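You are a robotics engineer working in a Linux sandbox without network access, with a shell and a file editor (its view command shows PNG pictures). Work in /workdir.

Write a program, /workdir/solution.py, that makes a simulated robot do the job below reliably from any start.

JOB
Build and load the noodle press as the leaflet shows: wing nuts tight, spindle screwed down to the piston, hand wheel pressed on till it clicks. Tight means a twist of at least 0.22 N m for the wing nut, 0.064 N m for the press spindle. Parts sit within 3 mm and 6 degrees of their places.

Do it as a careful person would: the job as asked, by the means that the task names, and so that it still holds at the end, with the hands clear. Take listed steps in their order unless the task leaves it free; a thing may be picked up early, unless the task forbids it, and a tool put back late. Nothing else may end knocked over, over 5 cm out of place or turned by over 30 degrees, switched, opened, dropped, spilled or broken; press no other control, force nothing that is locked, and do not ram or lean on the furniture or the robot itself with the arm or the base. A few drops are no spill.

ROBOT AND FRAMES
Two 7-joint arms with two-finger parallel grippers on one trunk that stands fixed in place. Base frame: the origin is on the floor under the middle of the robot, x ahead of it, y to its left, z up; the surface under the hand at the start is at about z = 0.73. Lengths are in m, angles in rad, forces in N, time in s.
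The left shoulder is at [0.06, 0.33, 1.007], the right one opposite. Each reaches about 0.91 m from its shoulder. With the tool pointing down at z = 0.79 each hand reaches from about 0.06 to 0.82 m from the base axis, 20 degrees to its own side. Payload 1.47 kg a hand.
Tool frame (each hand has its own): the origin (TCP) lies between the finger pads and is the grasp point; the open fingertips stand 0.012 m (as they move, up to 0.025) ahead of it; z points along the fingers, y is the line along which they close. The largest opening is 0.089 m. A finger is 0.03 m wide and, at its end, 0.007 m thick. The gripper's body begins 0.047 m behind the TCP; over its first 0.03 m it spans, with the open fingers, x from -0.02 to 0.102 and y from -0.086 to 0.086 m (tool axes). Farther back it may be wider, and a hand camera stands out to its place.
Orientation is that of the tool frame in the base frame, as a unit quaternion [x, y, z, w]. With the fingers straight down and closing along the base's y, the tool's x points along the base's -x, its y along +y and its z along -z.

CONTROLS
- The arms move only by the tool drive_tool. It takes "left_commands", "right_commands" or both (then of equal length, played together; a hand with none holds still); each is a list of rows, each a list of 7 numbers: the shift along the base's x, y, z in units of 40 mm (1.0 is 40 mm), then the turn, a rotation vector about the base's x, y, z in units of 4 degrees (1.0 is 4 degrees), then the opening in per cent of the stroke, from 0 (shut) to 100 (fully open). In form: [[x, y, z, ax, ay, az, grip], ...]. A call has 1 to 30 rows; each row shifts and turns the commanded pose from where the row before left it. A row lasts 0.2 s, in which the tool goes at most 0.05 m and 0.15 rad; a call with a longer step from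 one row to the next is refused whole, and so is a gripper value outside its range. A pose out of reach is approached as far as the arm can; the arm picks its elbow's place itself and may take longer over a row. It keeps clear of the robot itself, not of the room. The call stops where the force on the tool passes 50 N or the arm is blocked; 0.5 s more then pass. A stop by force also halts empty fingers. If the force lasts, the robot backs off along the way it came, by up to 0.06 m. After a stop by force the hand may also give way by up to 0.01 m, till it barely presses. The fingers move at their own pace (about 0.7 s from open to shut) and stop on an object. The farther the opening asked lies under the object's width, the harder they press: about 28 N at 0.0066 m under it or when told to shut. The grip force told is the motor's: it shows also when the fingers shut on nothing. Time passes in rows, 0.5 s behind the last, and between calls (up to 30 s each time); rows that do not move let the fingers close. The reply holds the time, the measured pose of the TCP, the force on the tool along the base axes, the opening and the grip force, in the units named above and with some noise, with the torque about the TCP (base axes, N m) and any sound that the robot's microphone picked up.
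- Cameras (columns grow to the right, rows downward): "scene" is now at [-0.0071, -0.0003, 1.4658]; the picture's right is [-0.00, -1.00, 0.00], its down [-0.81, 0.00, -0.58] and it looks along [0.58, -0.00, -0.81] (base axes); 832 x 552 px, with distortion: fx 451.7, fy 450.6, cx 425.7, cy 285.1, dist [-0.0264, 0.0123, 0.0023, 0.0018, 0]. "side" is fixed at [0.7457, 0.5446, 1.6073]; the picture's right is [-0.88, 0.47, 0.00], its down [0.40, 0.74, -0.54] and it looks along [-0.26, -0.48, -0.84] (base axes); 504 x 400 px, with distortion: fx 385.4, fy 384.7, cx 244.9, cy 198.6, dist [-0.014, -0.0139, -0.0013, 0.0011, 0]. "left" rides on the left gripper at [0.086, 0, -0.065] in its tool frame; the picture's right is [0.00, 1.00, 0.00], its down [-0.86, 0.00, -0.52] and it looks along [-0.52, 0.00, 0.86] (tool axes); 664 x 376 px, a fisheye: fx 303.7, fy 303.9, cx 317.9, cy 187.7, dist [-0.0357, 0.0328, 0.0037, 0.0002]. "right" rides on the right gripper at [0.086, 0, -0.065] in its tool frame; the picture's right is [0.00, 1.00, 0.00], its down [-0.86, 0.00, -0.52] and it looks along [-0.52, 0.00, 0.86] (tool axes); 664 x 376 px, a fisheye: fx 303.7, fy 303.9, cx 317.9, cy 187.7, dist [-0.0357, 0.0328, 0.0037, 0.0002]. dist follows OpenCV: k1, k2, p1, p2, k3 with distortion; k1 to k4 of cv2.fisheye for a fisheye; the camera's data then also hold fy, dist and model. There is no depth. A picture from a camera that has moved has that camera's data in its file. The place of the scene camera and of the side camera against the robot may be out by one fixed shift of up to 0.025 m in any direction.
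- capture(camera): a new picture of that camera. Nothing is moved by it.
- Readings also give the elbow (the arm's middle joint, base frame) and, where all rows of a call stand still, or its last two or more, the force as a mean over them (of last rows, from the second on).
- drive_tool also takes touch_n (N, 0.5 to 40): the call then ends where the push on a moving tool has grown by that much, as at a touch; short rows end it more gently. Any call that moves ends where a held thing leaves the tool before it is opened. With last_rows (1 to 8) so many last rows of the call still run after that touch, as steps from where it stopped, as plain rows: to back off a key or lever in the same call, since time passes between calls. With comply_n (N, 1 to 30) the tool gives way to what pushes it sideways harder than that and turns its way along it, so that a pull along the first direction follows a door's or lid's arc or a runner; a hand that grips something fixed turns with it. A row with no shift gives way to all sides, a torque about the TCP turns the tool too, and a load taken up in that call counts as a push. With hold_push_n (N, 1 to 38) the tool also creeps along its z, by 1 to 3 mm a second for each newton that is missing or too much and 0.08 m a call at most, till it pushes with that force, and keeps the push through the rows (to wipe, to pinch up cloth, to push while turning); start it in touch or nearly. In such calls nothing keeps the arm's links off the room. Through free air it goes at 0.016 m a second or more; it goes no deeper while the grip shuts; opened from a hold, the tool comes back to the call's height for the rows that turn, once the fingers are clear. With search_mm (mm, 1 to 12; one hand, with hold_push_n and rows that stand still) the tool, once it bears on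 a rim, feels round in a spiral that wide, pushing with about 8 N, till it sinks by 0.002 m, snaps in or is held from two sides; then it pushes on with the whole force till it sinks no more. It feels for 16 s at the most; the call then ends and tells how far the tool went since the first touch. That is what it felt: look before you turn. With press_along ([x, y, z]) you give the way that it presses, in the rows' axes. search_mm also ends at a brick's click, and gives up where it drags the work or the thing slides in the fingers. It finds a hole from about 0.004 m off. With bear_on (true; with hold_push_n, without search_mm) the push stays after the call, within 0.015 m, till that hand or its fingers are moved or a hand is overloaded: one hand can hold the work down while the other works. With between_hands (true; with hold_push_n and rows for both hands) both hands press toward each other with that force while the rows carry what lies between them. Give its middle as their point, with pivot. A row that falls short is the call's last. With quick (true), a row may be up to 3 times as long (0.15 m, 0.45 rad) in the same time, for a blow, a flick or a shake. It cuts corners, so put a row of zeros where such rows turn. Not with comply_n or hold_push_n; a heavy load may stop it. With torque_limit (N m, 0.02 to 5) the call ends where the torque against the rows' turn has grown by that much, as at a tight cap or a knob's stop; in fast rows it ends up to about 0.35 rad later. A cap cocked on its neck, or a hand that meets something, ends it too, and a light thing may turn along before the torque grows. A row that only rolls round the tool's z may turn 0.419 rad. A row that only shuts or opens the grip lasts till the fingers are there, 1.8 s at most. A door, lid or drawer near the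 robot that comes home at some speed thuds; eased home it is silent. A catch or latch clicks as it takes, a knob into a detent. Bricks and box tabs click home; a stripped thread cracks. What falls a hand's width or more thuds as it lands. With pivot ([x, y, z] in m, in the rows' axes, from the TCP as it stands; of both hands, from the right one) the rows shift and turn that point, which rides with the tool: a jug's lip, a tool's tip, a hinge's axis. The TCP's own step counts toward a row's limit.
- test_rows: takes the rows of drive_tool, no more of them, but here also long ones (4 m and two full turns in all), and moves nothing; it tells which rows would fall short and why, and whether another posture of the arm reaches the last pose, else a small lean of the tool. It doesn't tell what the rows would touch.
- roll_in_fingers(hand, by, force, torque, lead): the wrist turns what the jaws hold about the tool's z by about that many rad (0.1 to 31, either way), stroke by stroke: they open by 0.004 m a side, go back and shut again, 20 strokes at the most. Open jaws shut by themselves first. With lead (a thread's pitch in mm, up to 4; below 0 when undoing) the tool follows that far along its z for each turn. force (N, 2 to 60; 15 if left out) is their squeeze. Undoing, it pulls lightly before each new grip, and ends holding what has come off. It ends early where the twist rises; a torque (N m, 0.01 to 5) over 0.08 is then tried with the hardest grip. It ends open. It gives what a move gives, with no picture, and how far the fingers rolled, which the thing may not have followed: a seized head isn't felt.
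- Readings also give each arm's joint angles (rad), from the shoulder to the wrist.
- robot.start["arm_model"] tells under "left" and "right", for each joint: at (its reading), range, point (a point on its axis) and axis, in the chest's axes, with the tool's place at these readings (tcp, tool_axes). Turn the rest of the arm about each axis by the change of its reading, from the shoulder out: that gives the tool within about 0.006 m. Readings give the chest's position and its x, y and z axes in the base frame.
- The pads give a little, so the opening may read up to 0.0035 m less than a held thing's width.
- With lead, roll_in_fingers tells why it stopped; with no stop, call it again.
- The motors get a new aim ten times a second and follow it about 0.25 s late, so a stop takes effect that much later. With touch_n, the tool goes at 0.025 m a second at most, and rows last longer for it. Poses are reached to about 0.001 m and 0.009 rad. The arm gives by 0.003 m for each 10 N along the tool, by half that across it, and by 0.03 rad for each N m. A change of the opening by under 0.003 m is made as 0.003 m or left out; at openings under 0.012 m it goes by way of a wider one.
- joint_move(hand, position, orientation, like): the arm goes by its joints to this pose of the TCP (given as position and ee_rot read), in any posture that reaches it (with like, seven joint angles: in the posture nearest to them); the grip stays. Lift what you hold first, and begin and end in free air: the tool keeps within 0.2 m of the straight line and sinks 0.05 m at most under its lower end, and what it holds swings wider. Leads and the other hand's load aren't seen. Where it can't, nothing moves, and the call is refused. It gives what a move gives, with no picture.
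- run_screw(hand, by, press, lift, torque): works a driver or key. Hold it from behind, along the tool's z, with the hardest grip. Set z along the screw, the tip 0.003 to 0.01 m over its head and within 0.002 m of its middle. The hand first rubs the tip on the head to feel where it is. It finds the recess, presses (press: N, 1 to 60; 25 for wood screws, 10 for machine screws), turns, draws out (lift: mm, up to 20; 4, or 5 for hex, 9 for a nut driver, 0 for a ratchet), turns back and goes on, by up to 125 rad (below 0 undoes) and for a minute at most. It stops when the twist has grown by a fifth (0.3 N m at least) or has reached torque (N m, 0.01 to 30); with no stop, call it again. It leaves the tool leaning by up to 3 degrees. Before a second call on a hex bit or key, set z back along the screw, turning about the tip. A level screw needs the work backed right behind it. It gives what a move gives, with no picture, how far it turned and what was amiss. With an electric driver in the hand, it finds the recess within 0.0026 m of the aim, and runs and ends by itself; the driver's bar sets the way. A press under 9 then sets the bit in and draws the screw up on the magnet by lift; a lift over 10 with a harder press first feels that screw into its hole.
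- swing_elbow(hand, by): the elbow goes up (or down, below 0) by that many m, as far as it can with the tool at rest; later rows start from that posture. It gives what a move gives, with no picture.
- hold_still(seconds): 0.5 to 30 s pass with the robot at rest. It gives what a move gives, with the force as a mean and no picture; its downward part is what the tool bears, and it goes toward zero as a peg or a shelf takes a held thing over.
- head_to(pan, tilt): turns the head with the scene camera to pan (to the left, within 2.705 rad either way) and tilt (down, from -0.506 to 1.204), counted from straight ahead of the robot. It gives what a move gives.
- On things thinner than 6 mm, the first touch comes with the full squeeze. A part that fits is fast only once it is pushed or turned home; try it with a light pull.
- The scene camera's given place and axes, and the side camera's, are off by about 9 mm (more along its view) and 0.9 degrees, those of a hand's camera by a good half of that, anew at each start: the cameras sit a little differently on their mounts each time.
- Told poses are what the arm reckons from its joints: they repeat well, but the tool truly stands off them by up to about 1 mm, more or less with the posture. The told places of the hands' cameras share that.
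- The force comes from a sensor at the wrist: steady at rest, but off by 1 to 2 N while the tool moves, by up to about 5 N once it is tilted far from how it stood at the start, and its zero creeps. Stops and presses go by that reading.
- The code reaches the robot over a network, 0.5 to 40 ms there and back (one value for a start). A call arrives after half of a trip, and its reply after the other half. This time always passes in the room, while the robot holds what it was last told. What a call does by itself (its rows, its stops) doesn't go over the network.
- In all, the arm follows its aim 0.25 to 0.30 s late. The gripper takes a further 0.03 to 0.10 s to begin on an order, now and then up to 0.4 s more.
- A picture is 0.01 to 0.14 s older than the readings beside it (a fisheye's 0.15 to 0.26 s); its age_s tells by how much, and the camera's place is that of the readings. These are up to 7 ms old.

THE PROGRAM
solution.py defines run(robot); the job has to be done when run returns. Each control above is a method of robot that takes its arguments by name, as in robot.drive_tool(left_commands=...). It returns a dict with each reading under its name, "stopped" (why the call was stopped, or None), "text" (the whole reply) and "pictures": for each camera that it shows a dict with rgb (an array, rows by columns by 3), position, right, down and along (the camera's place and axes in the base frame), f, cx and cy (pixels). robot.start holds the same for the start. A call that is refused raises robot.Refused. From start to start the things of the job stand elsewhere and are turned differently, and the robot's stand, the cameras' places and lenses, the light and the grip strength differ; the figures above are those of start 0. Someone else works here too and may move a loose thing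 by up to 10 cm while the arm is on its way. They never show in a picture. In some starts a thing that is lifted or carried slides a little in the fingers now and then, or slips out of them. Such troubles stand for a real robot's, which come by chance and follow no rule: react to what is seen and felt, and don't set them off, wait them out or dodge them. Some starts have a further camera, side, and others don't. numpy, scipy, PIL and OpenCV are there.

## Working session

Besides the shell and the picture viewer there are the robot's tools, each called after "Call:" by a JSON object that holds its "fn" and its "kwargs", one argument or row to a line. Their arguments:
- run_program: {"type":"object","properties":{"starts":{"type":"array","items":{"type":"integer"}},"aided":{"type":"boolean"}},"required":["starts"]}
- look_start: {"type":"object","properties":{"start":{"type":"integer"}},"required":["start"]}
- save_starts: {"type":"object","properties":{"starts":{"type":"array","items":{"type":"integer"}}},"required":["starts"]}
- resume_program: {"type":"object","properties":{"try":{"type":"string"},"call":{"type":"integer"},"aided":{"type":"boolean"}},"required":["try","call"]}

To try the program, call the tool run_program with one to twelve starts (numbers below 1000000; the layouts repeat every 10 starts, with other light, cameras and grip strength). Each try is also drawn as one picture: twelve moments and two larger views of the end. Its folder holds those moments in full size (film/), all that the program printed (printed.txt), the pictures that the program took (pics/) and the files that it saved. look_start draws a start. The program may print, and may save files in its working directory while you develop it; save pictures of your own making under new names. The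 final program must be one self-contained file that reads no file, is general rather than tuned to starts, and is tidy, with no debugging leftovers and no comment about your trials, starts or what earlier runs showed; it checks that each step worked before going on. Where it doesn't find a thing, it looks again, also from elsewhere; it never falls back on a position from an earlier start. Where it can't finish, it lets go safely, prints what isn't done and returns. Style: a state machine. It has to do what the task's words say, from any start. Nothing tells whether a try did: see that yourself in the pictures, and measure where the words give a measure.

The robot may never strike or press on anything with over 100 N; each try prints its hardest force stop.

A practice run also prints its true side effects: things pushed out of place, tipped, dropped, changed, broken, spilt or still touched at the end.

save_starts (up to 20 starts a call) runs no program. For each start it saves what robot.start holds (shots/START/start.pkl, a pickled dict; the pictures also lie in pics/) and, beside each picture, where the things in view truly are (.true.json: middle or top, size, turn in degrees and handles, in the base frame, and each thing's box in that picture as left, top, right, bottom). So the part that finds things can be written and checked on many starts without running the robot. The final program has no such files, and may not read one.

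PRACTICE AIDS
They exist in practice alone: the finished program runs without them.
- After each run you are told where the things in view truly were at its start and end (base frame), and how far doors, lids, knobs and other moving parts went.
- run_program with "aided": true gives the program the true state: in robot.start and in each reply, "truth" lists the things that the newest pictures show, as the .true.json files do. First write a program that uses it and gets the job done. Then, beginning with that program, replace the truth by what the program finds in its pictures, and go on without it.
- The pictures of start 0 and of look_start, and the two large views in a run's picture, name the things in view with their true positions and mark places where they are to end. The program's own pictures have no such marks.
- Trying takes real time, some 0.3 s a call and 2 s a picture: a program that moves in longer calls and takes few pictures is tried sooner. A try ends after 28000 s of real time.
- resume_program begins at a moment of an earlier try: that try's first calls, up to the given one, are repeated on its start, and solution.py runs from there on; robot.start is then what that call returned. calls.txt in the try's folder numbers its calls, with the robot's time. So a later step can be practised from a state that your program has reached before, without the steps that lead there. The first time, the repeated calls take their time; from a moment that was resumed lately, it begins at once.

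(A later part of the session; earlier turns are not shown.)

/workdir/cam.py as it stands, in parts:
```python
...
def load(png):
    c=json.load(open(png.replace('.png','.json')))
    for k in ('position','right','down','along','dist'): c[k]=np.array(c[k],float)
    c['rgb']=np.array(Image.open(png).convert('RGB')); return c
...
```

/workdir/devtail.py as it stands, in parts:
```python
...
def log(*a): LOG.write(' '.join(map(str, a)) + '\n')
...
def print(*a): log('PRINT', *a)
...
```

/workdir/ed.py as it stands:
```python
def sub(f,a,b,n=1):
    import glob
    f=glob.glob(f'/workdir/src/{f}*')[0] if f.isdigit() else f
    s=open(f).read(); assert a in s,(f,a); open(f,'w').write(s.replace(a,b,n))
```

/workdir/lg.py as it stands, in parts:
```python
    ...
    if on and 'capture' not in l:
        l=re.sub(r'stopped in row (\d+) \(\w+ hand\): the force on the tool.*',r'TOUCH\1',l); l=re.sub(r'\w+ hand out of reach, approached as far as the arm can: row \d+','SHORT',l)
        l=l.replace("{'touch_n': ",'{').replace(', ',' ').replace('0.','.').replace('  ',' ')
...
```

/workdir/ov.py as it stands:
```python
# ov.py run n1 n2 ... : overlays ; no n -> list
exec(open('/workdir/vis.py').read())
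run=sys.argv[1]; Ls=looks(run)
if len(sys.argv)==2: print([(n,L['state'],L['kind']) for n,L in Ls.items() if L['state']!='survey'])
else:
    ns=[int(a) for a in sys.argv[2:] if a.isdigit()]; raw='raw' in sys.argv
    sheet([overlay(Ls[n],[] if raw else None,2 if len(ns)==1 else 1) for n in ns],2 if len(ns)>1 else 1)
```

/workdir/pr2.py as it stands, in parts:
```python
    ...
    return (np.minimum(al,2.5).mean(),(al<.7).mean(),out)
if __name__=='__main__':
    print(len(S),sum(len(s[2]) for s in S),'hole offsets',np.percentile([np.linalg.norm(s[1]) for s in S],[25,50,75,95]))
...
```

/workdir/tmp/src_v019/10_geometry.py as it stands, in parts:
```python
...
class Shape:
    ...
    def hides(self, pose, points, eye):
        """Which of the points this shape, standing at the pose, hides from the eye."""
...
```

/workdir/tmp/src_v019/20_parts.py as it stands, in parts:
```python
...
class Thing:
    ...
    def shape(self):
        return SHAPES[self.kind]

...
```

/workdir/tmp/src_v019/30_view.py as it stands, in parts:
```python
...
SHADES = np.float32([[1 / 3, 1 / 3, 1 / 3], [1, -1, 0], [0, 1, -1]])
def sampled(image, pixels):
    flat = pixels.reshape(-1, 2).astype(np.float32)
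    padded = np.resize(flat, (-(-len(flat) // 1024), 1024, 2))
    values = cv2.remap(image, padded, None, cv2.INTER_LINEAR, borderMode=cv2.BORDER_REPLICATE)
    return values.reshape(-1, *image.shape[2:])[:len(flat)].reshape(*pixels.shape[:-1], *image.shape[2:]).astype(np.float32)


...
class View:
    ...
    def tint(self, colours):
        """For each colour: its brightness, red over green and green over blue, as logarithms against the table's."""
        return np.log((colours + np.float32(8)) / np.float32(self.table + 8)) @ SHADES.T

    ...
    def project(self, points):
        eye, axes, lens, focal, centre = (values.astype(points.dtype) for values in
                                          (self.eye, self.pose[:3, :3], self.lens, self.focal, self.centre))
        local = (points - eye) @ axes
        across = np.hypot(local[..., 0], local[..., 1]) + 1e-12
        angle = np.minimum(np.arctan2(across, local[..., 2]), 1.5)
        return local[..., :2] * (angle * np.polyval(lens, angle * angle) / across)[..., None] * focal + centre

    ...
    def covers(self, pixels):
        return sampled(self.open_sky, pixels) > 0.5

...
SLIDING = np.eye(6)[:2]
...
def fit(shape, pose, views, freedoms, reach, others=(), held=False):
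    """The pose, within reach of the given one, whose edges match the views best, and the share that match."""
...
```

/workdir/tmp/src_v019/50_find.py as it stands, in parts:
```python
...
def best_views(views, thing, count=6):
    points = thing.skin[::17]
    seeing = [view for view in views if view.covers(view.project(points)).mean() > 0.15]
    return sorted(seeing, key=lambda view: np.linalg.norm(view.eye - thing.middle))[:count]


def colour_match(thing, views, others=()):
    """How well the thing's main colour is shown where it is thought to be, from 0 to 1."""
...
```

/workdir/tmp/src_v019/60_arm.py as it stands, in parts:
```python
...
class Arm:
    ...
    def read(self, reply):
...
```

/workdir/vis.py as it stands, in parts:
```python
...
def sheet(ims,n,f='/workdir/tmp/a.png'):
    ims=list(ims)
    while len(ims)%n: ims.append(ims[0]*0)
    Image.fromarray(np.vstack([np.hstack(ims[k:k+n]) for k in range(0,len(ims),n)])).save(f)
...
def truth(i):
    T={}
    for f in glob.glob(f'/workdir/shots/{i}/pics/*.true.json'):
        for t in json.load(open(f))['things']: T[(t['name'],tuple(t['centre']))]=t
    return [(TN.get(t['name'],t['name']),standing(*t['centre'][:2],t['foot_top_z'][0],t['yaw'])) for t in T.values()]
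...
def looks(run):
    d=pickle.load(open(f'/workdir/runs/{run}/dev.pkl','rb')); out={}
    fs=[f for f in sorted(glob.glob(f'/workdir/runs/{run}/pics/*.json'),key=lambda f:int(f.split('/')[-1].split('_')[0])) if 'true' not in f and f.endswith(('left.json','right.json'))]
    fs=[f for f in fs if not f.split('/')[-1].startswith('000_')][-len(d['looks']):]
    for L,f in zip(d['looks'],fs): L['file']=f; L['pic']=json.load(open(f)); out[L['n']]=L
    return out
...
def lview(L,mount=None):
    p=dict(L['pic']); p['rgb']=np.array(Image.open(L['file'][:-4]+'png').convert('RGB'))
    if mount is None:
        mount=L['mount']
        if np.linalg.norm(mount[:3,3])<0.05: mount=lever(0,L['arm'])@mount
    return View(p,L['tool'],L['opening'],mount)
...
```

```bash
cd /workdir && export OMP_NUM_THREADS=1 OPENBLAS_NUM_THREADS=1; cat > t19.py <<'EOF'
exec(open('/workdir/vis.py').read())
def sv(run,k=0):
    d=pickle.load(open(f'/workdir/runs/{run}/dev.pkl','rb')); s=d['snaps'][0]
    Ls=[L for L in looks(run).values() if L['state']=='survey'][:20]
    return [Thing(a,b) for a,b in s['things']],[lview(L,s['mounts'][L['arm']=='right']) for L in Ls],Ls
if __name__=='__main__':
    for n in range(20,30):
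        T,V,Ls=sv(f'019_start{n}')
        tr={k:p for k,p in truth(n%10)}
        out=[]
        for k in ('sieve','dough','piston'):
            if k not in tr: continue
            th=Thing(k,tr[k]); K=[t for t in T if t.kind!=k]; vs=best_views(V,th)
            r=fit(th.shape,th.pose,vs,SLIDING,0.003,[(o.shape,o.pose) for o in K if o.kind!='leaflet'])
            pts=th.skin; tin=np.median(np.vstack([v.tint(sampled(v.smooth,v.project(pts))[v.covers(v.project(pts))&~th.shape.hides(th.pose,pts,v.eye)]) for v in vs]),0)
            out.append(f"{k} {r[1]:.2f} c{colour_match(replace(th,pose=r[0]),vs,K):.2f} {tin.round(2)}")
        print(n,' | '.join(out),V[0].table,V[10].table)
EOF
python3 t19.py; python3 ov.py 019_start20 2 16 18 20 raw
```

```text
20 sieve 0.50 c0.06 [-0.39 -0.03  0.09] | dough 0.50 c0.08 [ 0.21 -0.16 -0.2 ] | piston 0.68 c0.17 [-0.29  0.11  0.06] [95. 87. 61.] [142. 126.  90.]
21 sieve 0.54 c0.97 [-0.74  0.08  0.14] | dough 0.48 c0.90 [ 0.03 -0.06 -0.15] | piston 0.70 c0.56 [-0.53  0.17  0.07] [155. 144. 109.] [167. 144. 108.]
22 sieve 0.51 c0.99 [-0.73  0.08  0.17] | dough 0.46 c0.80 [-0.03 -0.05 -0.14] | piston 0.71 c0.99 [-0.6   0.24  0.14] [162. 147. 111.] [138. 125.  94.]
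23 sieve 0.60 c0.98 [-0.66  0.07  0.16] | dough 0.60 c0.81 [ 0.1  -0.06 -0.14] | piston 0.76 c0.96 [-0.63  0.22  0.11] [156. 148. 118.] [177. 162. 127.]
24 sieve 0.57 c0.97 [-0.71  0.07  0.15] | dough 0.56 c0.95 [ 0.07 -0.06 -0.16] | piston 0.71 c0.88 [-0.63  0.21  0.09] [157. 144. 107.] [127. 116.  86.]
25 sieve 0.56 c0.99 [-0.69  0.08  0.15] | dough 0.52 c0.74 [ 0.04 -0.05 -0.13] | piston 0.72 c0.85 [-0.55  0.21  0.09] [171. 150. 117.] [157. 145. 116.]
26 sieve 0.58 c0.97 [-0.71  0.08  0.18] | dough 0.57 c0.92 [ 0.07 -0.07 -0.15] | piston 0.74 c0.99 [-0.58  0.23  0.13] [176. 156. 117.] [180.5 166.  129. ]
27 sieve 0.57 c0.97 [-0.76  0.09  0.19] | dough 0.53 c0.65 [-0.03 -0.05 -0.12] | piston 0.67 c0.97 [-0.68  0.25  0.16] [181. 157. 115.] [180. 154. 112.]
28 sieve 0.52 c0.98 [-0.66  0.07  0.16] | dough 0.49 c0.78 [ 0.04 -0.06 -0.13] | piston 0.63 c0.66 [-0.54  0.19  0.07] [162. 151. 125.] [128. 116.  95.]
29 sieve 0.51 c0.96 [-0.68  0.08  0.19] | dough 0.51 c0.86 [ 0.04 -0.06 -0.14] | piston 0.72 c0.77 [-0.55  0.2   0.08] [167. 153. 117.] [180. 170. 132.]Traceback (most recent call last):
  File "/workdir/ov.py", line 7, in <module>
    sheet([overlay(Ls[n],[] if raw else None,2 if len(ns)==1 else 1) for n in ns],2 if len(ns)>1 else 1)
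                   ~~^^^
KeyError: 2
```

View /workdir/tmp/a.png

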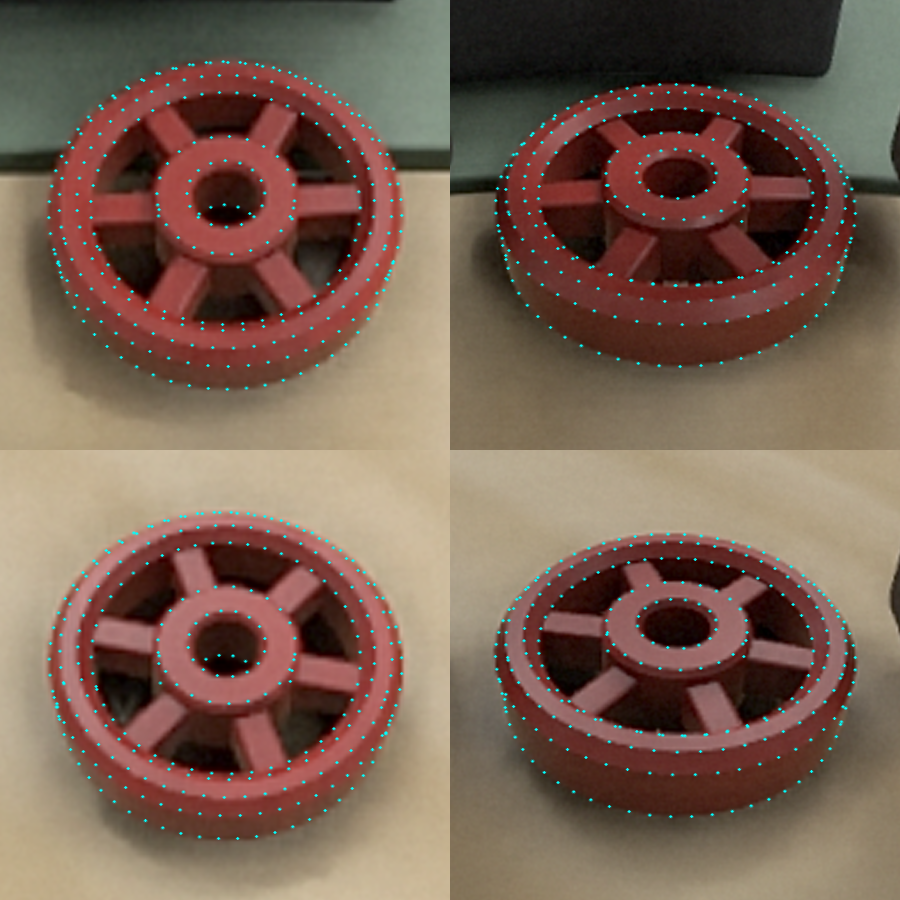

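```bash
cd /workdir && export OMP_NUM_THREADS=1 OPENBLAS_NUM_THREADS=1; python3 - <<'EOF'
from t19 import *
T,V,Ls=sv('019_start20')
for v in V: print(v.table, np.log((v.table+8)/1)@SHADES.T[:,1:])
sheet([V[i].rgb[::-1,::-1] for i in (0,3,8,13)],2)
EOF
```

```text
[95. 87. 61.] [0.08085203 0.31977034]
[109.  98.  68.] [0.09873486 0.33270597]
[99. 90. 62.] [0.08786106 0.3364725 ]
[116. 108.  78.] [0.0666914  0.29924297]
[104.   97.   69.5] [0.06453848 0.30368233]
[104.  95.  68.] [0.0837698 0.3039956]
[100.   88.5  64. ] [0.11258841 0.29287672]
[106.   99.5  72. ] [0.05870771 0.29546404]
[97. 90. 71.] [0.06899261 0.2155199 ]
[94.5 85.  59. ] [0.09726334 0.3279066 ]
[142. 126.  90.] [0.11279535 0.3128724 ]
[132. 117.  84.] [0.11332846 0.30652523]
[128. 112.  80.] [0.12516308 0.3101549 ]
[138. 119.  86.] [0.13941956 0.30089235]
[152. 135.  99.] [0.11232901 0.29001617]
[134. 118.  84.] [0.11954546 0.31449318]
[143. 125.  89.] [0.12693071 0.31563807]
[144. 127.  90.] [0.11860561 0.32030725]
[155. 137.  98.] [0.11701632 0.3132944 ]
[139. 123.  87.] [0.11523533 0.32132053]
```

View /workdir/tmp/a.png

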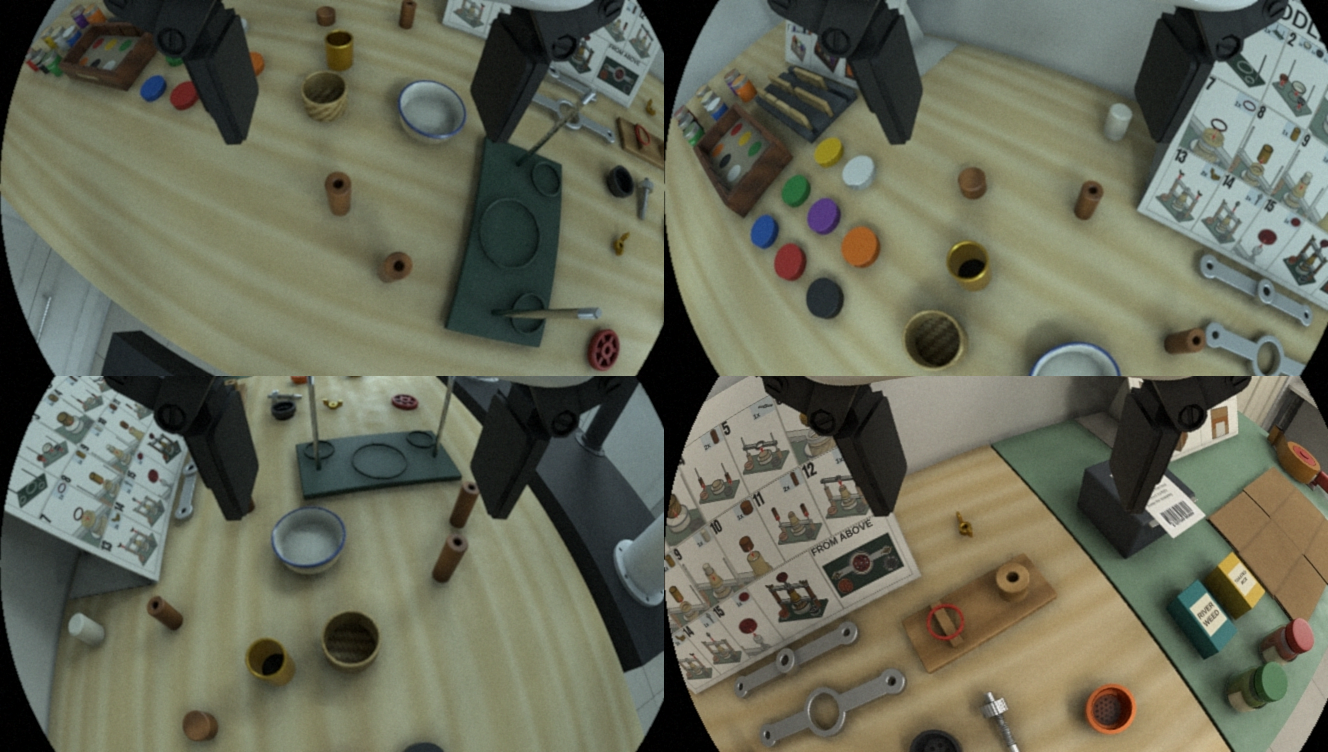

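```bash
cd /workdir && export OMP_NUM_THREADS=1 OPENBLAS_NUM_THREADS=1; cat > t20.py <<'EOF'
exec(open('/workdir/vis.py').read())
R=[]
for d in sorted(glob.glob('shots/*/pics'))+sorted(glob.glob('runs/019_*/pics')):
    for h in ('left','right'):
        f=glob.glob(f'{d}/*000_{h}.png') or glob.glob(f'{d}/*{h}.png')
        im=np.array(Image.open(sorted(f)[0]).convert('RGB')).astype(float)
        p=im[20:200,150:500].reshape(-1,3); l=np.log(p+8); c=np.column_stack([l[:,0]-l[:,1],l[:,1]-l[:,2]])
        k=(p[:,1]>70)&(c.sum(1)>0.15); R.append([*np.median(c[k],0),np.median(p[k,1]),k.mean()])
R=np.array(R); print(len(R)); print(np.percentile(R,[0,5,25,50,75,95,100],axis=0).round(2)); print(R.std(0), np.sort(R[:,0]+R[:,1])[:4])
EOF
python3 t20.py
```

```text
60
[[-2.0000e-02  1.7000e-01  1.2100e+02  5.9000e-01]
 [ 5.0000e-02  1.8000e-01  1.3180e+02  6.1000e-01]
 [ 8.0000e-02  2.3000e-01  1.4300e+02  7.2000e-01]
 [ 1.0000e-01  2.5000e-01  1.5100e+02  7.9000e-01]
 [ 1.2000e-01  2.7000e-01  1.6900e+02  8.3000e-01]
 [ 1.6000e-01  3.0000e-01  1.8715e+02  8.9000e-01]
 [ 2.1000e-01  3.5000e-01  2.0200e+02  9.4000e-01]]
[ 0.0359265   0.03771557 17.87770182  0.08374997] [0.21902657 0.22040162 0.22580667 0.2335303 ]
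```

```bash
cd /workdir && export OMP_NUM_THREADS=1 OPENBLAS_NUM_THREADS=1; python3 - <<'EOF'
from ed import sub
sub('30','(colours[:, 0] > colours[:, 1])','(colours[:, 0] > 0.9 * colours[:, 1])')
EOF
python3 t19.py | head -1; grep -a "PLAN spindle" runs/019_start2*/log.txt | cut -c10-200; python3 ov.py 019_start23 744 746; cp tmp/a.png tmp/b.png;  python3 ov.py 019_start28 | tail -c 300
```

```text
20 sieve 0.50 c0.96 [-0.7   0.07  0.14] | dough 0.50 c0.72 [-0.12 -0.06 -0.14] | piston 0.68 c0.99 [-0.63  0.23  0.12] [122. 125.  96.] [142. 126.  90.]
start21/log.txt:  PLAN spindle P right cost 1.8 (0.5 0.6 0.7) w 0.028 lean -60/-0 tip [ 7. -0. 60.] drop 0.0 | sw20 r81 s0.625 | sw60 r44 s0.364 cpu 0.9
start21/log.txt:  PLAN spindle F right cost 0.7 (0.7 0.0 0.0) w 0.028 lean -0/-0 tip [ 0.  0. 52.] drop 0.0 | sw3 r0 s0.568 | sw0 r-1 s0.565 cpu 0.0
start22/log.txt:  PLAN spindle P right cost 2.0 (1.1 0.5 0.4) w 0.028 lean -45/-0 tip [-5.  0. 47.] drop 0.0 | sw38 r-81 s0.455 | sw45 r-37 s0.353 cpu 1.4
start22/log.txt:  PLAN spindle F right cost 0.7 (0.7 0.0 0.0) w 0.028 lean -0/-0 tip [ 0.  0. 52.] drop 0.0 | sw1 r5 s0.543 | sw0 r4 s0.537 cpu 0.0
start23/log.txt:  PLAN spindle S right cost 1.6 (1.0 0.4 0.2) w 0.012 lean -98/-0 tip [ 5. -0. 29.] drop 0.003 | sw3 r-32 s0.620 | sw17 r86 s0.358 cpu 1.8
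start23/log.txt:  PLAN spindle P left cost 1.6 (0.5 0.1 0.9) w 0.028 lean 68/-0 tip [-7. -0. 61.] drop 0.0 | sw13 r-36 s0.434 | sw67 r-66 s0.429 cpu 0.2
start24/log.txt:  PLAN spindle P right cost 1.7 (0.7 0.7 0.3) w 0.028 lean 38/-0 tip [ 0.  0. 52.] drop 0.0 | sw43 r72 s0.617 | sw37 r83 s0.399 cpu 0.4
start24/log.txt:  PLAN spindle F right cost 0.7 (0.7 0.0 0.0) w 0.028 lean -0/-0 tip [ 0.  0. 52.] drop 0.0 | sw0 r-1 s0.432 | sw0 r-1 s0.431 cpu 0.0
start25/log.txt:  PLAN spindle P right cost 1.6 (0.5 0.3 0.7) w 0.028 lean 60/-0 tip [-7. -0. 50.] drop 0.0 | sw22 r-52 s0.242 | sw60 r-68 s0.407 cpu 0.4
start26/log.txt:  PLAN spindle S right cost 3.3 (1.8 0.8 0.6) w 0.012 lean -112/-0 tip [ 4. -0. 12.] drop 0.01 | sw18 r-49 s0.615 | sw32 r-113 s0.327 cpu 1.2
start26/log.txt:  PLAN spindle S right cost 4.1 (1.5 2.2 0.4) w 0.012 lean -105/-0 tip [ 5. -0. 11.] drop 0.006 | sw15 r-49 s0.639 | sw25 r-108 s0.314 cpu 1.1
start26/log.txt:  PLAN spindle P right cost 1.4 (0.5 0.2 0.7) w 0.028 lean -60/-0 tip [ 7. -0. 60.] drop 0.0 | sw21 r-66 s0.334 | sw60 r-23 s0.353 cpu 0.1
start26/log.txt:  PLAN spindle F right cost 0.7 (0.7 0.0 0.0) w 0.028 lean -0/-0 tip [ 0.  0. 52.] drop 0.0 | sw3 r1 s0.565 | sw0 r1 s0.573 cpu 0.0
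start27/log.txt:  PLAN spindle S right cost 1.4 (0.5 0.7 0.1) w 0.028 lean -98/-0 tip [ 8. -0. 63.] drop 0.0 | sw17 r1 s0.586 | sw17 r99 s0.325 cpu 1.0
start27/log.txt:  PLAN spindle P right cost 1.4 (0.5 0.1 0.7) w 0.028 lean -60/-0 tip [ 7. -0. 54.] drop 0.0 | sw20 r74 s0.338 | sw60 r42 s0.387 cpu 0.1
start27/log.txt:  PLAN spindle F left cost 0.7 (0.7 0.0 0.0) w 0.028 lean -0/-0 tip [ 0.  0. 52.] drop 0.0 | sw2 r5 s0.538 | sw0 r3 s0.538 cpu 0.0
start28/log.txt:  PLAN spindle P right cost 1.5 (0.5 0.1 0.9) w 0.028 lean 68/-0 tip [-7. -0. 49.] drop 0.0 | sw14 r-98 s0.421 | sw67 r70 s0.478 cpu 0.7
 'approach', 'wing nut'), (499, 'take', 'wing nut'), (501, 'take', 'wing nut'), (505, 'carry', 'wing nut'), (507, 'carry', 'wing nut'), (574, 'check', 'wing nut'), (576, 'approach', 'spindle'), (580, 'take', 'spindle'), (583, 'take', 'spindle'), (587, 'carry', 'spindle'), (589, 'carry', 'spindle')]
```

View /workdir/tmp/b.png

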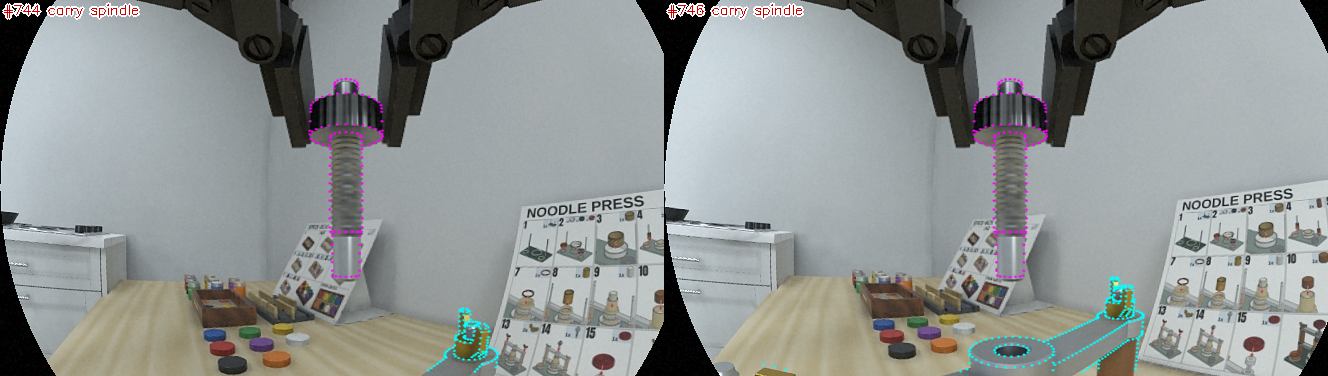

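```bash
cd /workdir && f(){ echo "== $1 $2"; grep -a -B$3 -m${4:-1} "TROUBLE $2" runs/019_start$1/log.txt | cut -c1-165 | sed 's/stopped in row/sr/; s/ T \[[^]]*\]//'; }; f 22 "the fingers did not" 12; f 26 "the hand met" 9 2; f 23 "the hand met" 9; f 26 "the part is not seen" 26
```

```text
== 22 the fingers did not
  #264 t566  l n25  [0.6264, 0.3857, 0.8497] F [0.48, -0.41, 0.23] w 0.0535 0.0 q [-28  29  26 -15   6] 
  #265 capture
    fit dough 0.42 d [-0.97  0.05  0.  ] rot [0. 0. 0.] at [0.6257, 0.3858, 0.73]
take [10] dough #265
  #266 t568  l n5  [0.6255, 0.3852, 0.8246] F [0.23, -0.52, 0.5] w 0.0535 0.1 q [-27  31  25 -16   7] 
  #267 t571  l n10 {'touch_n': 3.5} [0.6252, 0.3855, 0.7791] F [0.3, -0.4, 0.3] w 0.0535 0.1 q [-25  35  22 -18   9] 
  #268 t572  l n4  [0.6253, 0.3854, 0.7793] F [0.17, -0.32, 0.38] w 0.0535 0.0 q [-25  35  22 -18   9] 
  #269 capture
    truth-belief [ 28.3 -46.8   0. ]
    fit dough 0.01 d [4.87 2.39 0.  ] rot [0. 0. 0.] at [0.6306, 0.3882, 0.73]
    fit dough 0.22 d [-0.01 -0.    0.  ] rot [0. 0. 0.] at [0.6257, 0.3858, 0.73]
  #270 t574  l n3  [0.6253, 0.3854, 0.7793] F [0.19, -0.27, 0.39] w 0.0267 0.1 q [-25  35  22 -18   9] 
  TROUBLE the fingers did not shut on the part
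== 26 the hand met
choose [6] yoke #180
  PLAN yoke F right cost 1.6 (1.3 0.1 0.2) w 0.021 lean -0/-0 tip [47.  0.  3.] drop 0.0 | sw0 r-112 s0.603 | sw0 r57 s0.567 cpu 1.5
approach [6] yoke #180
  #181 t426  r n19  [0.6903, -0.076, 0.8276] F [0.18, -0.2, -0.61] w 0.0432 0.1 q [ 26  51  -8   6 109] 
  #182 capture
    fit yoke 0.58 d [-0.26  0.1   0.  ] rot [ 0.    0.   -0.13] at [0.6892, -0.0296, 0.73]
take [6] yoke #182
  #183 t427  r n5  [0.6897, -0.0767, 0.8025] F [0.12, -0.24, -0.32] w 0.0432 0.1 q [ 26  53  -7   7 108] 
  #184 t430  r n10 {'touch_n': 3.5} [0.6902, -0.0768, 0.7659] F [0.3, 0.0, 0.3] w 0.0432 0.0 q [ 26  56  -7   7 108] sr 9 (right ha
  TROUBLE the hand met something on its way to the part
--
choose [17] spindle #578
  PLAN spindle S right cost 3.3 (1.8 0.8 0.6) w 0.012 lean -112/-0 tip [ 4. -0. 12.] drop 0.01 | sw18 r-49 s0.615 | sw32 r-113 s0.327 cpu 1.2
approach [17] spindle #578
  #579 t1228  r n19  [0.7345, -0.258, 0.8404] F [0.25, 0.23, -0.47] w 0.024 0.1 q [ 15  56  -6 -12  53] 
  #580 capture
    fit spindle 0.44 d [ -2.34  -2.21 -14.04] rot [-3.29 -3.77  0.61] at [0.723, -0.2805, 0.7432]
take [17] spindle #580
  #581 t1230  r n6  [0.7281, -0.2636, 0.8027] F [0.09, 0.29, -0.4] w 0.024 0.1 q [ 17  53  -8 -16  58] 
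  #582 t1232  r n10 {'touch_n': 3.5} [0.7292, -0.2757, 0.7738] F [-0.1, -0.1, 0.5] w 0.024 0.0 q [ 16  55  -9 -16  58] sr 8 (right
  TROUBLE the hand met something on its way to the part
== 23 the hand met
  PLAN brass die F left cost 1.0 (0.9 0.1 0.1) w 0.052 lean -0/-0 tip [ 0.  0. 13.] drop 0.003 | sw0 r7 s0.586 | sw0 r-6 s0.388 cpu 0.4
approach [7] brass die #324
  #325 t692  l n22  [0.2997, 0.4999, 1.1003] F [0.15, -0.3, 0.03] w 0.0305 0.2 q [-58 -37  15   9 -16] 
  #326 t698  l n28  [0.5882, -0.0678, 0.8368] F [0.27, -0.15, -0.34] w 0.074 0.0 q [  9  56  48 -40  26] 
  #327 capture
    fit brass die 0.66 d [ 0.03 -0.11  0.  ] rot [0. 0. 0.] at [0.5888, -0.0676, 0.73]
take [7] brass die #327
  #328 t700  l n5  [0.5888, -0.068, 0.8114] F [0.37, -0.15, -0.04] w 0.074 0.1 q [  9  58  46 -41  26] 
  #329 t703  l n11 {'touch_n': 3.5} [0.5893, -0.0684, 0.7711] F [0.0, 0.0, 1.1] w 0.0745 0.3 q [ 10  61  44 -42  27] sr 11 (left han
  TROUBLE the hand met something on its way to the part
== 26 the part is not seen
carry [17] spindle #606
  #607 t1279  r n8  [0.7336, -0.2812, 0.8081] F [-0.09, 0.36, -1.43] w 0.0113 27.5 q [ 12  63 -10  -4  48] 
  #608 t1284  r n22  [0.369, -0.1285, 0.7873] F [0.12, 0.79, -1.62] w 0.0113 28.0 q [ 50   6  -6 -36 133] 
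  #609 capture
align [17] spindle #609
    inhand spindle 0.0015 0.43 d [-0.11  0.73  0.09] rot [ 0.  -1.3 -0. ]
    inhand spindle 0.008 0.43 d [-0.11  0.74  0.09] rot [ 0.   -1.31 -0.  ]
insert [17] spindle #609
  #610 t1286  r n5  [0.3692, -0.1287, 0.7649] F [0.08, 0.68, -1.42] w 0.0113 27.7 q [ 50  10  -7 -39 137] 
  #611 t1287  r n6 {'touch_n': 3.5} [0.369, -0.1284, 0.7604] F [0.1, 0.8, -1.2] w 0.0113 28.1 q [ 50  11  -7 -40 137] 
    height spindle 5.6 drop 6.0 off [-0.47  0.79] calls 2 offset [ 246.93 -160.44   79.9 ]
release [17] spindle #611
  #612 t1289  r n3  [0.369, -0.1284, 0.7604] F [0.11, 0.75, -0.33] w 0.0204 0.0 q [ 50  11  -7 -40 137] 
  #613 t1291  r n10  [0.359, -0.1107, 0.8063] F [0.14, 0.62, -0.37] w 0.0204 0.0 q [ 51   4  -4 -34 133] 
check [17] spindle #613
  #614 capture
    fit spindle 0.23 d [-4.39  2.67 -5.1 ] rot [1.56 1.85 4.18] at [0.3647, -0.1245, 0.7355]
  #615 t1295  r n15  [0.3926, -0.2085, 0.9804] F [-0.08, 0.69, -0.35] w 0.0883 0.0 q [ 43 -25 -20  -9 112] 
  #616 capture
    fit spindle 0.14 d [ -3.26   1.04 -11.88] rot [-2.38 -0.42  4.43] at [0.3658, -0.1262, 0.7287]
  #617 t1298  r n12  [0.3685, -0.2048, 0.9801] F [0.05, 0.72, -0.32] w 0.0883 0.1 q [ 37 -28 -13  -7 140] 
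  #618 capture
    fit spindle 0.16 d [ -3.32   0.13 -14.46] rot [-4.65 -1.61  5.64] at [0.3657, -0.1271, 0.7261]
  #619 t1303  r n21  [0.4348, -0.1717, 0.9804] F [-0.04, 0.81, -0.43] w 0.0883 0.1 q [ 55 -14 -30  -8  44] 
  #620 capture
    fit spindle 0.15 d [-4.3   1.76 -6.19] rot [-0.91  0.29  4.06] at [0.3648, -0.1255, 0.7344]
  TROUBLE the part is not seen where it was left
```

```bash
cd /workdir && grep -a -n -E "^(choose|align|insert|tighten|screw|check|release|search|recover)|PLAN|TROUBLE|height|inhand yoke|found \[\('yoke" runs/019_start23/log.txt | awk '/\[6\]/{f=1} /\[7\]/{f=0} f' | cut -c1-170; echo; awk '/^screw \[15\]/{f=1} /\[16\]/{f=0} f' runs/019_start27/log.txt | tail -62 | cut -c1-150 | sed 's/ q \[[^]]*\]//; s/stopped in row/sr/'
```

```text
314:choose [6] yoke #171
315:  PLAN spindle S right cost 1.6 (1.0 0.4 0.2) w 0.012 lean -98/-0 tip [ 5. -0. 29.] drop 0.003 | sw3 r-32 s0.620 | sw17 r86 s0.358 cpu 1.8
334:align [6] yoke #183
337:insert [6] yoke #183
340:    height spindle 3.0 drop 3.0 off [-0.16 -0.39] calls 2 offset [207.03 -86.97  79.88]
341:release [6] yoke #185
344:check [6] yoke #187
347:choose [6] yoke #188
348:  PLAN yoke F right cost 1.7 (1.3 0.2 0.2) w 0.021 lean -0/-0 tip [47.  0.  3.] drop 0.0 | sw0 r-114 s0.619 | sw0 r-35 s0.556 cpu 1.8
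365:    inhand yoke 0.0015 0.39 d [-0.13  0.71 -1.08] rot [ 0.   -0.76  0.  ]
368:  TROUBLE stopped in row 8 (right hand): the held thing left the tool; the commanded pose is now the measured one
370:recover [6] yoke #199
374:search [6] yoke #202
388:  found [('yoke', '', [0.697, -0.009, 0.736], 0)] cpu 0.6
389:choose [6] yoke #214
390:  PLAN yoke F right cost 1.7 (1.3 0.1 0.2) w 0.021 lean -0/-0 tip [47.  0.  3.] drop 0.0 | sw0 r-116 s0.615 | sw0 r-35 s0.556 cpu 0.1
408:    inhand yoke 0.0015 0.43 d [0.04 0.72 0.77] rot [0.   0.24 0.  ]
417:align [6] yoke #230
418:    inhand yoke 0.0015 0.44 d [-0.12  0.25 -1.31] rot [ 0.  -0.7  0. ]
419:    inhand yoke 0.008 0.44 d [-0.12  0.25 -1.31] rot [ 0.  -0.7  0. ]
421:insert [6] yoke #230
432:    inhand yoke 0.0015 0.44 d [ 0.02 -0.09  0.06] rot [-0.    0.11  0.  ]
433:    inhand yoke 0.008 0.44 d [ 0.02 -0.09  0.06] rot [-0.    0.11  0.  ]
444:    inhand yoke 0.0015 0.45 d [ 0.01 -0.15 -0.03] rot [-0.    0.04  0.  ]
445:    inhand yoke 0.008 0.45 d [ 0.01 -0.15 -0.03] rot [-0.    0.04 -0.  ]
456:    inhand yoke 0.0015 0.43 d [-0.   -0.12 -0.05] rot [ 0.   -0.03  0.  ]
457:    inhand yoke 0.008 0.43 d [-0.   -0.12 -0.06] rot [ 0.   -0.03  0.  ]
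463:  TROUBLE the part does not go into its seat
465:recover [6] yoke #262
473:align [6] yoke #266
474:    inhand yoke 0.0015 0.34 d [-0.03 -0.11 -0.07] rot [ 0.   -0.19 -0.  ]
475:    inhand yoke 0.008 0.34 d [-0.03 -0.11 -0.07] rot [-0.   -0.19  0.  ]
476:insert [6] yoke #266
479:    height yoke 1.3 drop 0.0 off [-0.89 -0.31] calls 2 offset [277.66 -62.75   0.33]
480:release [6] yoke #268
483:check [6] yoke #270
487:choose [6] yoke #271
488:  PLAN yoke F left cost 1.6 (1.3 0.1 0.1) w 0.021 lean -0/-0 tip [47.  0.  3.] drop 0.0 | sw0 r100 s0.455 | sw0 r36 s0.422 cpu 0.1
506:    inhand yoke 0.0015 0.46 d [-0.07  0.42 -0.47] rot [ 0.   -0.46  0.  ]
510:  TROUBLE stopped in row 6 (left hand): the held thing left the tool; the commanded pose is now the measured one
512:recover [6] yoke #284
516:search [6] yoke #287
533:  found [('yoke', '', [0.333, -0.129, 0.736], 0)] cpu 2.5
534:choose [6] yoke #301
535:  PLAN yoke F left cost 1.6 (1.3 0.1 0.1) w 0.021 lean -0/-0 tip [47.  0.  3.] drop 0.0 | sw0 r103 s0.446 | sw0 r36 s0.422 cpu 0.1
552:    inhand yoke 0.0015 0.49 d [-0.09  0.52 -0.7 ] rot [ 0.   -0.57 -0.  ]
561:align [6] yoke #316
562:    inhand yoke 0.0015 0.48 d [-0.01  0.03  0.38] rot [ 0.   -0.05  0.  ]
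563:    inhand yoke 0.008 0.48 d [-0.01  0.03  0.38] rot [ 0.   -0.05 -0.  ]
565:insert [6] yoke #316
571:    height yoke -0.0 drop 0.0 off [ 0.75 -0.32] calls 5 offset [ 0.82 -0.04  0.08]
572:release [6] yoke #321
575:check [6] yoke #323
579:choose [6] yoke #324

  #440 t955  l n11  [0.556, 0.1422, 0.9182] F [-0.17, -0.43, -0.46] T [0.07, -0.03, -0.02] w 0.0559 0.2 
  #441 t956  l n3  [0.5558, 0.1425, 0.9183] F [-0.42, -0.27, -0.19] T [0.05, -0.05, -0.01] w 0.0171 28.0 
  #442 t959  l n11 {'torque_limit': 0.15} [0.5569, 0.1428, 0.917] F [2.49, 0.65, 1.31] T [0.11, -0.12, -0.01] w 0.0171 27.6 q [   0   18   25  -13 -12
  #443 t961  l n3  [0.556, 0.1425, 0.9164] F [0.38, -0.34, 0.01] T [0.06, 0.03, -0.01] w 0.0559 0.1 
  #444 t964  l n11  [0.556, 0.1428, 0.9184] F [0.18, -0.23, -0.71] T [0.05, 0.03, -0.02] w 0.0559 0.0 
  #445 t965  l n3  [0.5561, 0.1425, 0.9185] F [0.25, -0.56, -0.61] T [-0.05, 0.0, -0.05] w 0.0171 28.0 
  #446 t968  l n11 {'torque_limit': 0.15} [0.5566, 0.1429, 0.9172] F [1.9, 0.7, 0.7] T [-0.12, 0.02, -0.13] w 0.0167 28.0
    height wing nut screw -6.0 drop 0.0 off [0.92 2.08] calls 49 offset [0.78 1.85 8.08]
tighten [15] wing nut #446
  #447 t970  l n3  [0.5565, 0.1429, 0.9172] F [0.3, -0.12, -0.19] T [0.08, -0.01, -0.01] w 0.0559 0.1 
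  #448 t971  l n1  [0.5565, 0.1429, 0.9172] F [-0.05, -0.43, -0.48] T [0.07, -0.01, -0.02] w 0.0559 0.1 
  #449 t972  l n1  [0.5565, 0.1429, 0.9172] F [-0.06, -0.41, -0.5] T [0.05, -0.04, -0.01] w 0.0559 0.0 
  #450 t974  l n3  [0.5565, 0.1428, 0.9172] F [-0.01, -0.45, -0.41] T [0.04, -0.04, -0.03] w 0.0167 28.0 
  #451 t975  l n3  [0.5565, 0.1428, 0.9172] F [-0.09, -0.33, -0.42] T [0.03, -0.03, -0.02] w 0.0559 0.0 
  #452 t978  l n11  [0.5565, 0.1431, 0.9182] F [0.1, -0.1, -0.23] T [0.02, 0.02, -0.02] w 0.0559 0.1 
  #453 t980  l n3  [0.5564, 0.1429, 0.9183] F [0.2, -0.16, -0.23] T [-0.04, 0.03, -0.02] w 0.0167 28.2 
  #454 t981  l n3  [0.5563, 0.1428, 0.9183] F [-0.15, -0.45, -0.1] T [-0.01, 0.01, 0.1] w 0.0167 28.7 
  #455 t982  l n3  [0.5564, 0.1429, 0.9183] F [-0.28, -0.55, -0.38] T [0.09, -0.03, 0.14] w 0.0167 28.1 
  #456 t983  l n3  [0.5563, 0.1429, 0.9183] F [-0.13, -0.29, -0.57] T [0.04, -0.01, 0.09] w 0.0167 28.4 
  #457 t984  l n3  [0.5564, 0.1429, 0.9183] F [-0.22, -0.33, -0.5] T [0.01, -0.09, 0.13] w 0.0171 27.2 
  #458 t986  l n3  [0.5563, 0.1428, 0.9183] F [-0.61, -0.38, -0.35] T [0.04, -0.04, 0.14] w 0.0171 27.9 
  #459 t987  l n3  [0.5564, 0.1428, 0.9183] F [-0.53, -0.61, -0.3] T [0.07, -0.11, 0.2] w 0.0171 27.5 
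  #460 t988  l n3  [0.5565, 0.1429, 0.9183] F [0.04, -0.88, -0.27] T [0.07, -0.03, 0.2] w 0.0171 27.9 
  #461 t989  l n3  [0.5565, 0.1429, 0.9183] F [-0.43, -0.68, -0.58] T [0.03, -0.07, 0.19] w 0.0175 28.3 
  #462 t990  l n3  [0.5566, 0.1429, 0.9183] F [0.19, -0.59, -0.54] T [0.06, -0.01, 0.17] w 0.0175 27.9 
  #463 t992  l n3  [0.5566, 0.1429, 0.9183] F [0.22, -0.3, -0.27] T [-0.01, 0.02, 0.19] w 0.0175 27.5 
  #464 t993  l n3  [0.5567, 0.1429, 0.9183] F [0.03, 0.02, -0.31] T [-0.01, -0.03, 0.14] w 0.0179 27.8 
  #465 t994  l n3  [0.5567, 0.1429, 0.9184] F [-0.2, -0.32, -0.32] T [-0.02, -0.06, 0.13] w 0.0179 27.8 
  #466 t995  l n3  [0.5568, 0.1429, 0.9184] F [-0.12, -0.53, -0.85] T [0.08, -0.04, 0.12] w 0.0179 28.0 
  #467 t996  l n3  [0.5569, 0.1429, 0.9184] F [0.44, -0.18, -0.38] T [-0.04, 0.02, 0.12] w 0.0179 27.9 
  #468 t997  l n3  [0.5569, 0.1429, 0.9184] F [0.07, -0.39, -0.46] T [0.07, 0.01, 0.08] w 0.0179 27.9 
  #469 t999  l n3  [0.5569, 0.1428, 0.9185] F [0.18, -0.09, -0.44] T [-0.03, 0.01, 0.09] w 0.0179 28.1 
  #470 t1000  l n3  [0.5569, 0.1428, 0.9185] F [-0.31, -0.35, -0.83] T [0.01, -0.05, 0.07] w 0.0179 27.8 
  #471 t1001  l n3  [0.557, 0.1428, 0.9185] F [0.2, -0.02, -0.48] T [-0.08, -0.03, 0.05] w 0.0175 27.9 
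  #472 t1002  l n3  [0.557, 0.1427, 0.9185] F [0.55, -0.28, -0.34] T [0.06, 0.03, 0.0] w 0.0175 28.1 
  #473 t1003  l n3  [0.5567, 0.1428, 0.9186] F [1.15, 0.05, -0.37] T [-0.01, -0.06, -0.02] w 0.0175 27.7 
    height wing nut tighten -4.7 drop 0.0 off [-1.16  0.57] calls 27 offset [0.54 3.18 9.21]
screw [15] wing nut #473
  #474 t1004  l n9 {'torque_limit': 0.15} [0.5565, 0.143, 0.9189] F [0.0, -0.4, 0.0] T [0.14, -0.08, -0.17] w 0.0179 27.5 stopped i
    height wing nut screw -4.4 drop 0.0 off [-1.47  1.01] calls 1 offset [0.3  3.49 9.7 ]
tighten [15] wing nut #474
  #475 t1006  l n3  [0.5565, 0.143, 0.9189] F [-0.15, -0.55, -0.39] T [0.08, -0.02, -0.01] w 0.0555 0.0 
  #476 t1007  l n1  [0.5565, 0.143, 0.9189] F [-0.17, -0.54, -0.49] T [0.07, -0.04, -0.01] w 0.0555 0.0 
  #477 t1008  l n1  [0.5565, 0.143, 0.9189] F [-0.17, -0.53, -0.51] T [0.06, -0.02, -0.02] w 0.0555 0.0 
  #478 t1009  l n3  [0.5565, 0.1429, 0.9189] F [-0.27, -0.64, -0.55] T [0.15, -0.07, -0.05] w 0.0179 28.0 
  #479 t1010  l n3  [0.5564, 0.1428, 0.9191] F [-0.19, -0.68, -0.19] T [0.08, -0.04, 0.0] w 0.0175 28.0 
  #480 t1012  l n3  [0.5565, 0.1428, 0.9193] F [-0.82, -0.26, 2.1] T [0.15, -0.02, -0.03] w 0.0175 27.8 
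  #481 t1013  l n3  [0.5571, 0.1429, 0.9229] F [-1.89, 0.25, 7.26] T [-0.03, 0.14, 0.44] w 0.0087 28.0 
  #482 t1014  l n1  [0.5571, 0.1429, 0.9229] F [-1.71, 0.64, 7.54] T [-0.01, 0.16, 0.4] w 0.0084 28.0 
  #483 t1014  l n1  [0.5571, 0.1429, 0.9229] F [-1.72, 0.65, 7.54] T [-0.04, 0.14, 0.39] w 0.0084 27.4 
    height wing nut tighten -0.4 drop 0.0 off [-0.82  0.84] calls 9 offset [0.6  7.49 9.49]
release [15] wing nut #483
  #484 t1016  l n3  [0.5569, 0.143, 0.9225] F [0.25, -0.51, -0.35] T [0.07, 0.02, -0.01] w 0.0559 0.1 
  #485 t1019  l n10  [0.5583, 0.1393, 0.9683] F [-0.19, -0.43, -0.9] T [0.08, 0.0, -0.03] w 0.0559 0.0 
check [15] wing nut #485
  #486 capture
    fit wing nut 0.41 d [ 0.87 -0.54  0.  ] rot [0.   0.   8.15] at [0.5569, 0.1432, 0.888]
    fit wing nut 0.39 d [ 0.86 -0.59  0.  ] rot [ 0.    0.   -1.74] at [0.5569, 0.1431, 0.888]
    fit wing nut 0.40 d [ 0.87 -0.56  0.  ] rot [  0.     0.   -11.85] at [0.5569, 0.1432, 0.888]
    fit wing nut 0.21 d [ 1.83 -0.25  0.  ] rot [0.   0.   8.09] at [0.5578, 0.1435, 0.888]
    fit wing nut 0.20 d [ 1.8  -0.22  0.  ] rot [ 0.   0.  -1.9] at [0.5578, 0.1435, 0.888]
choose [15] wing nut #486
```

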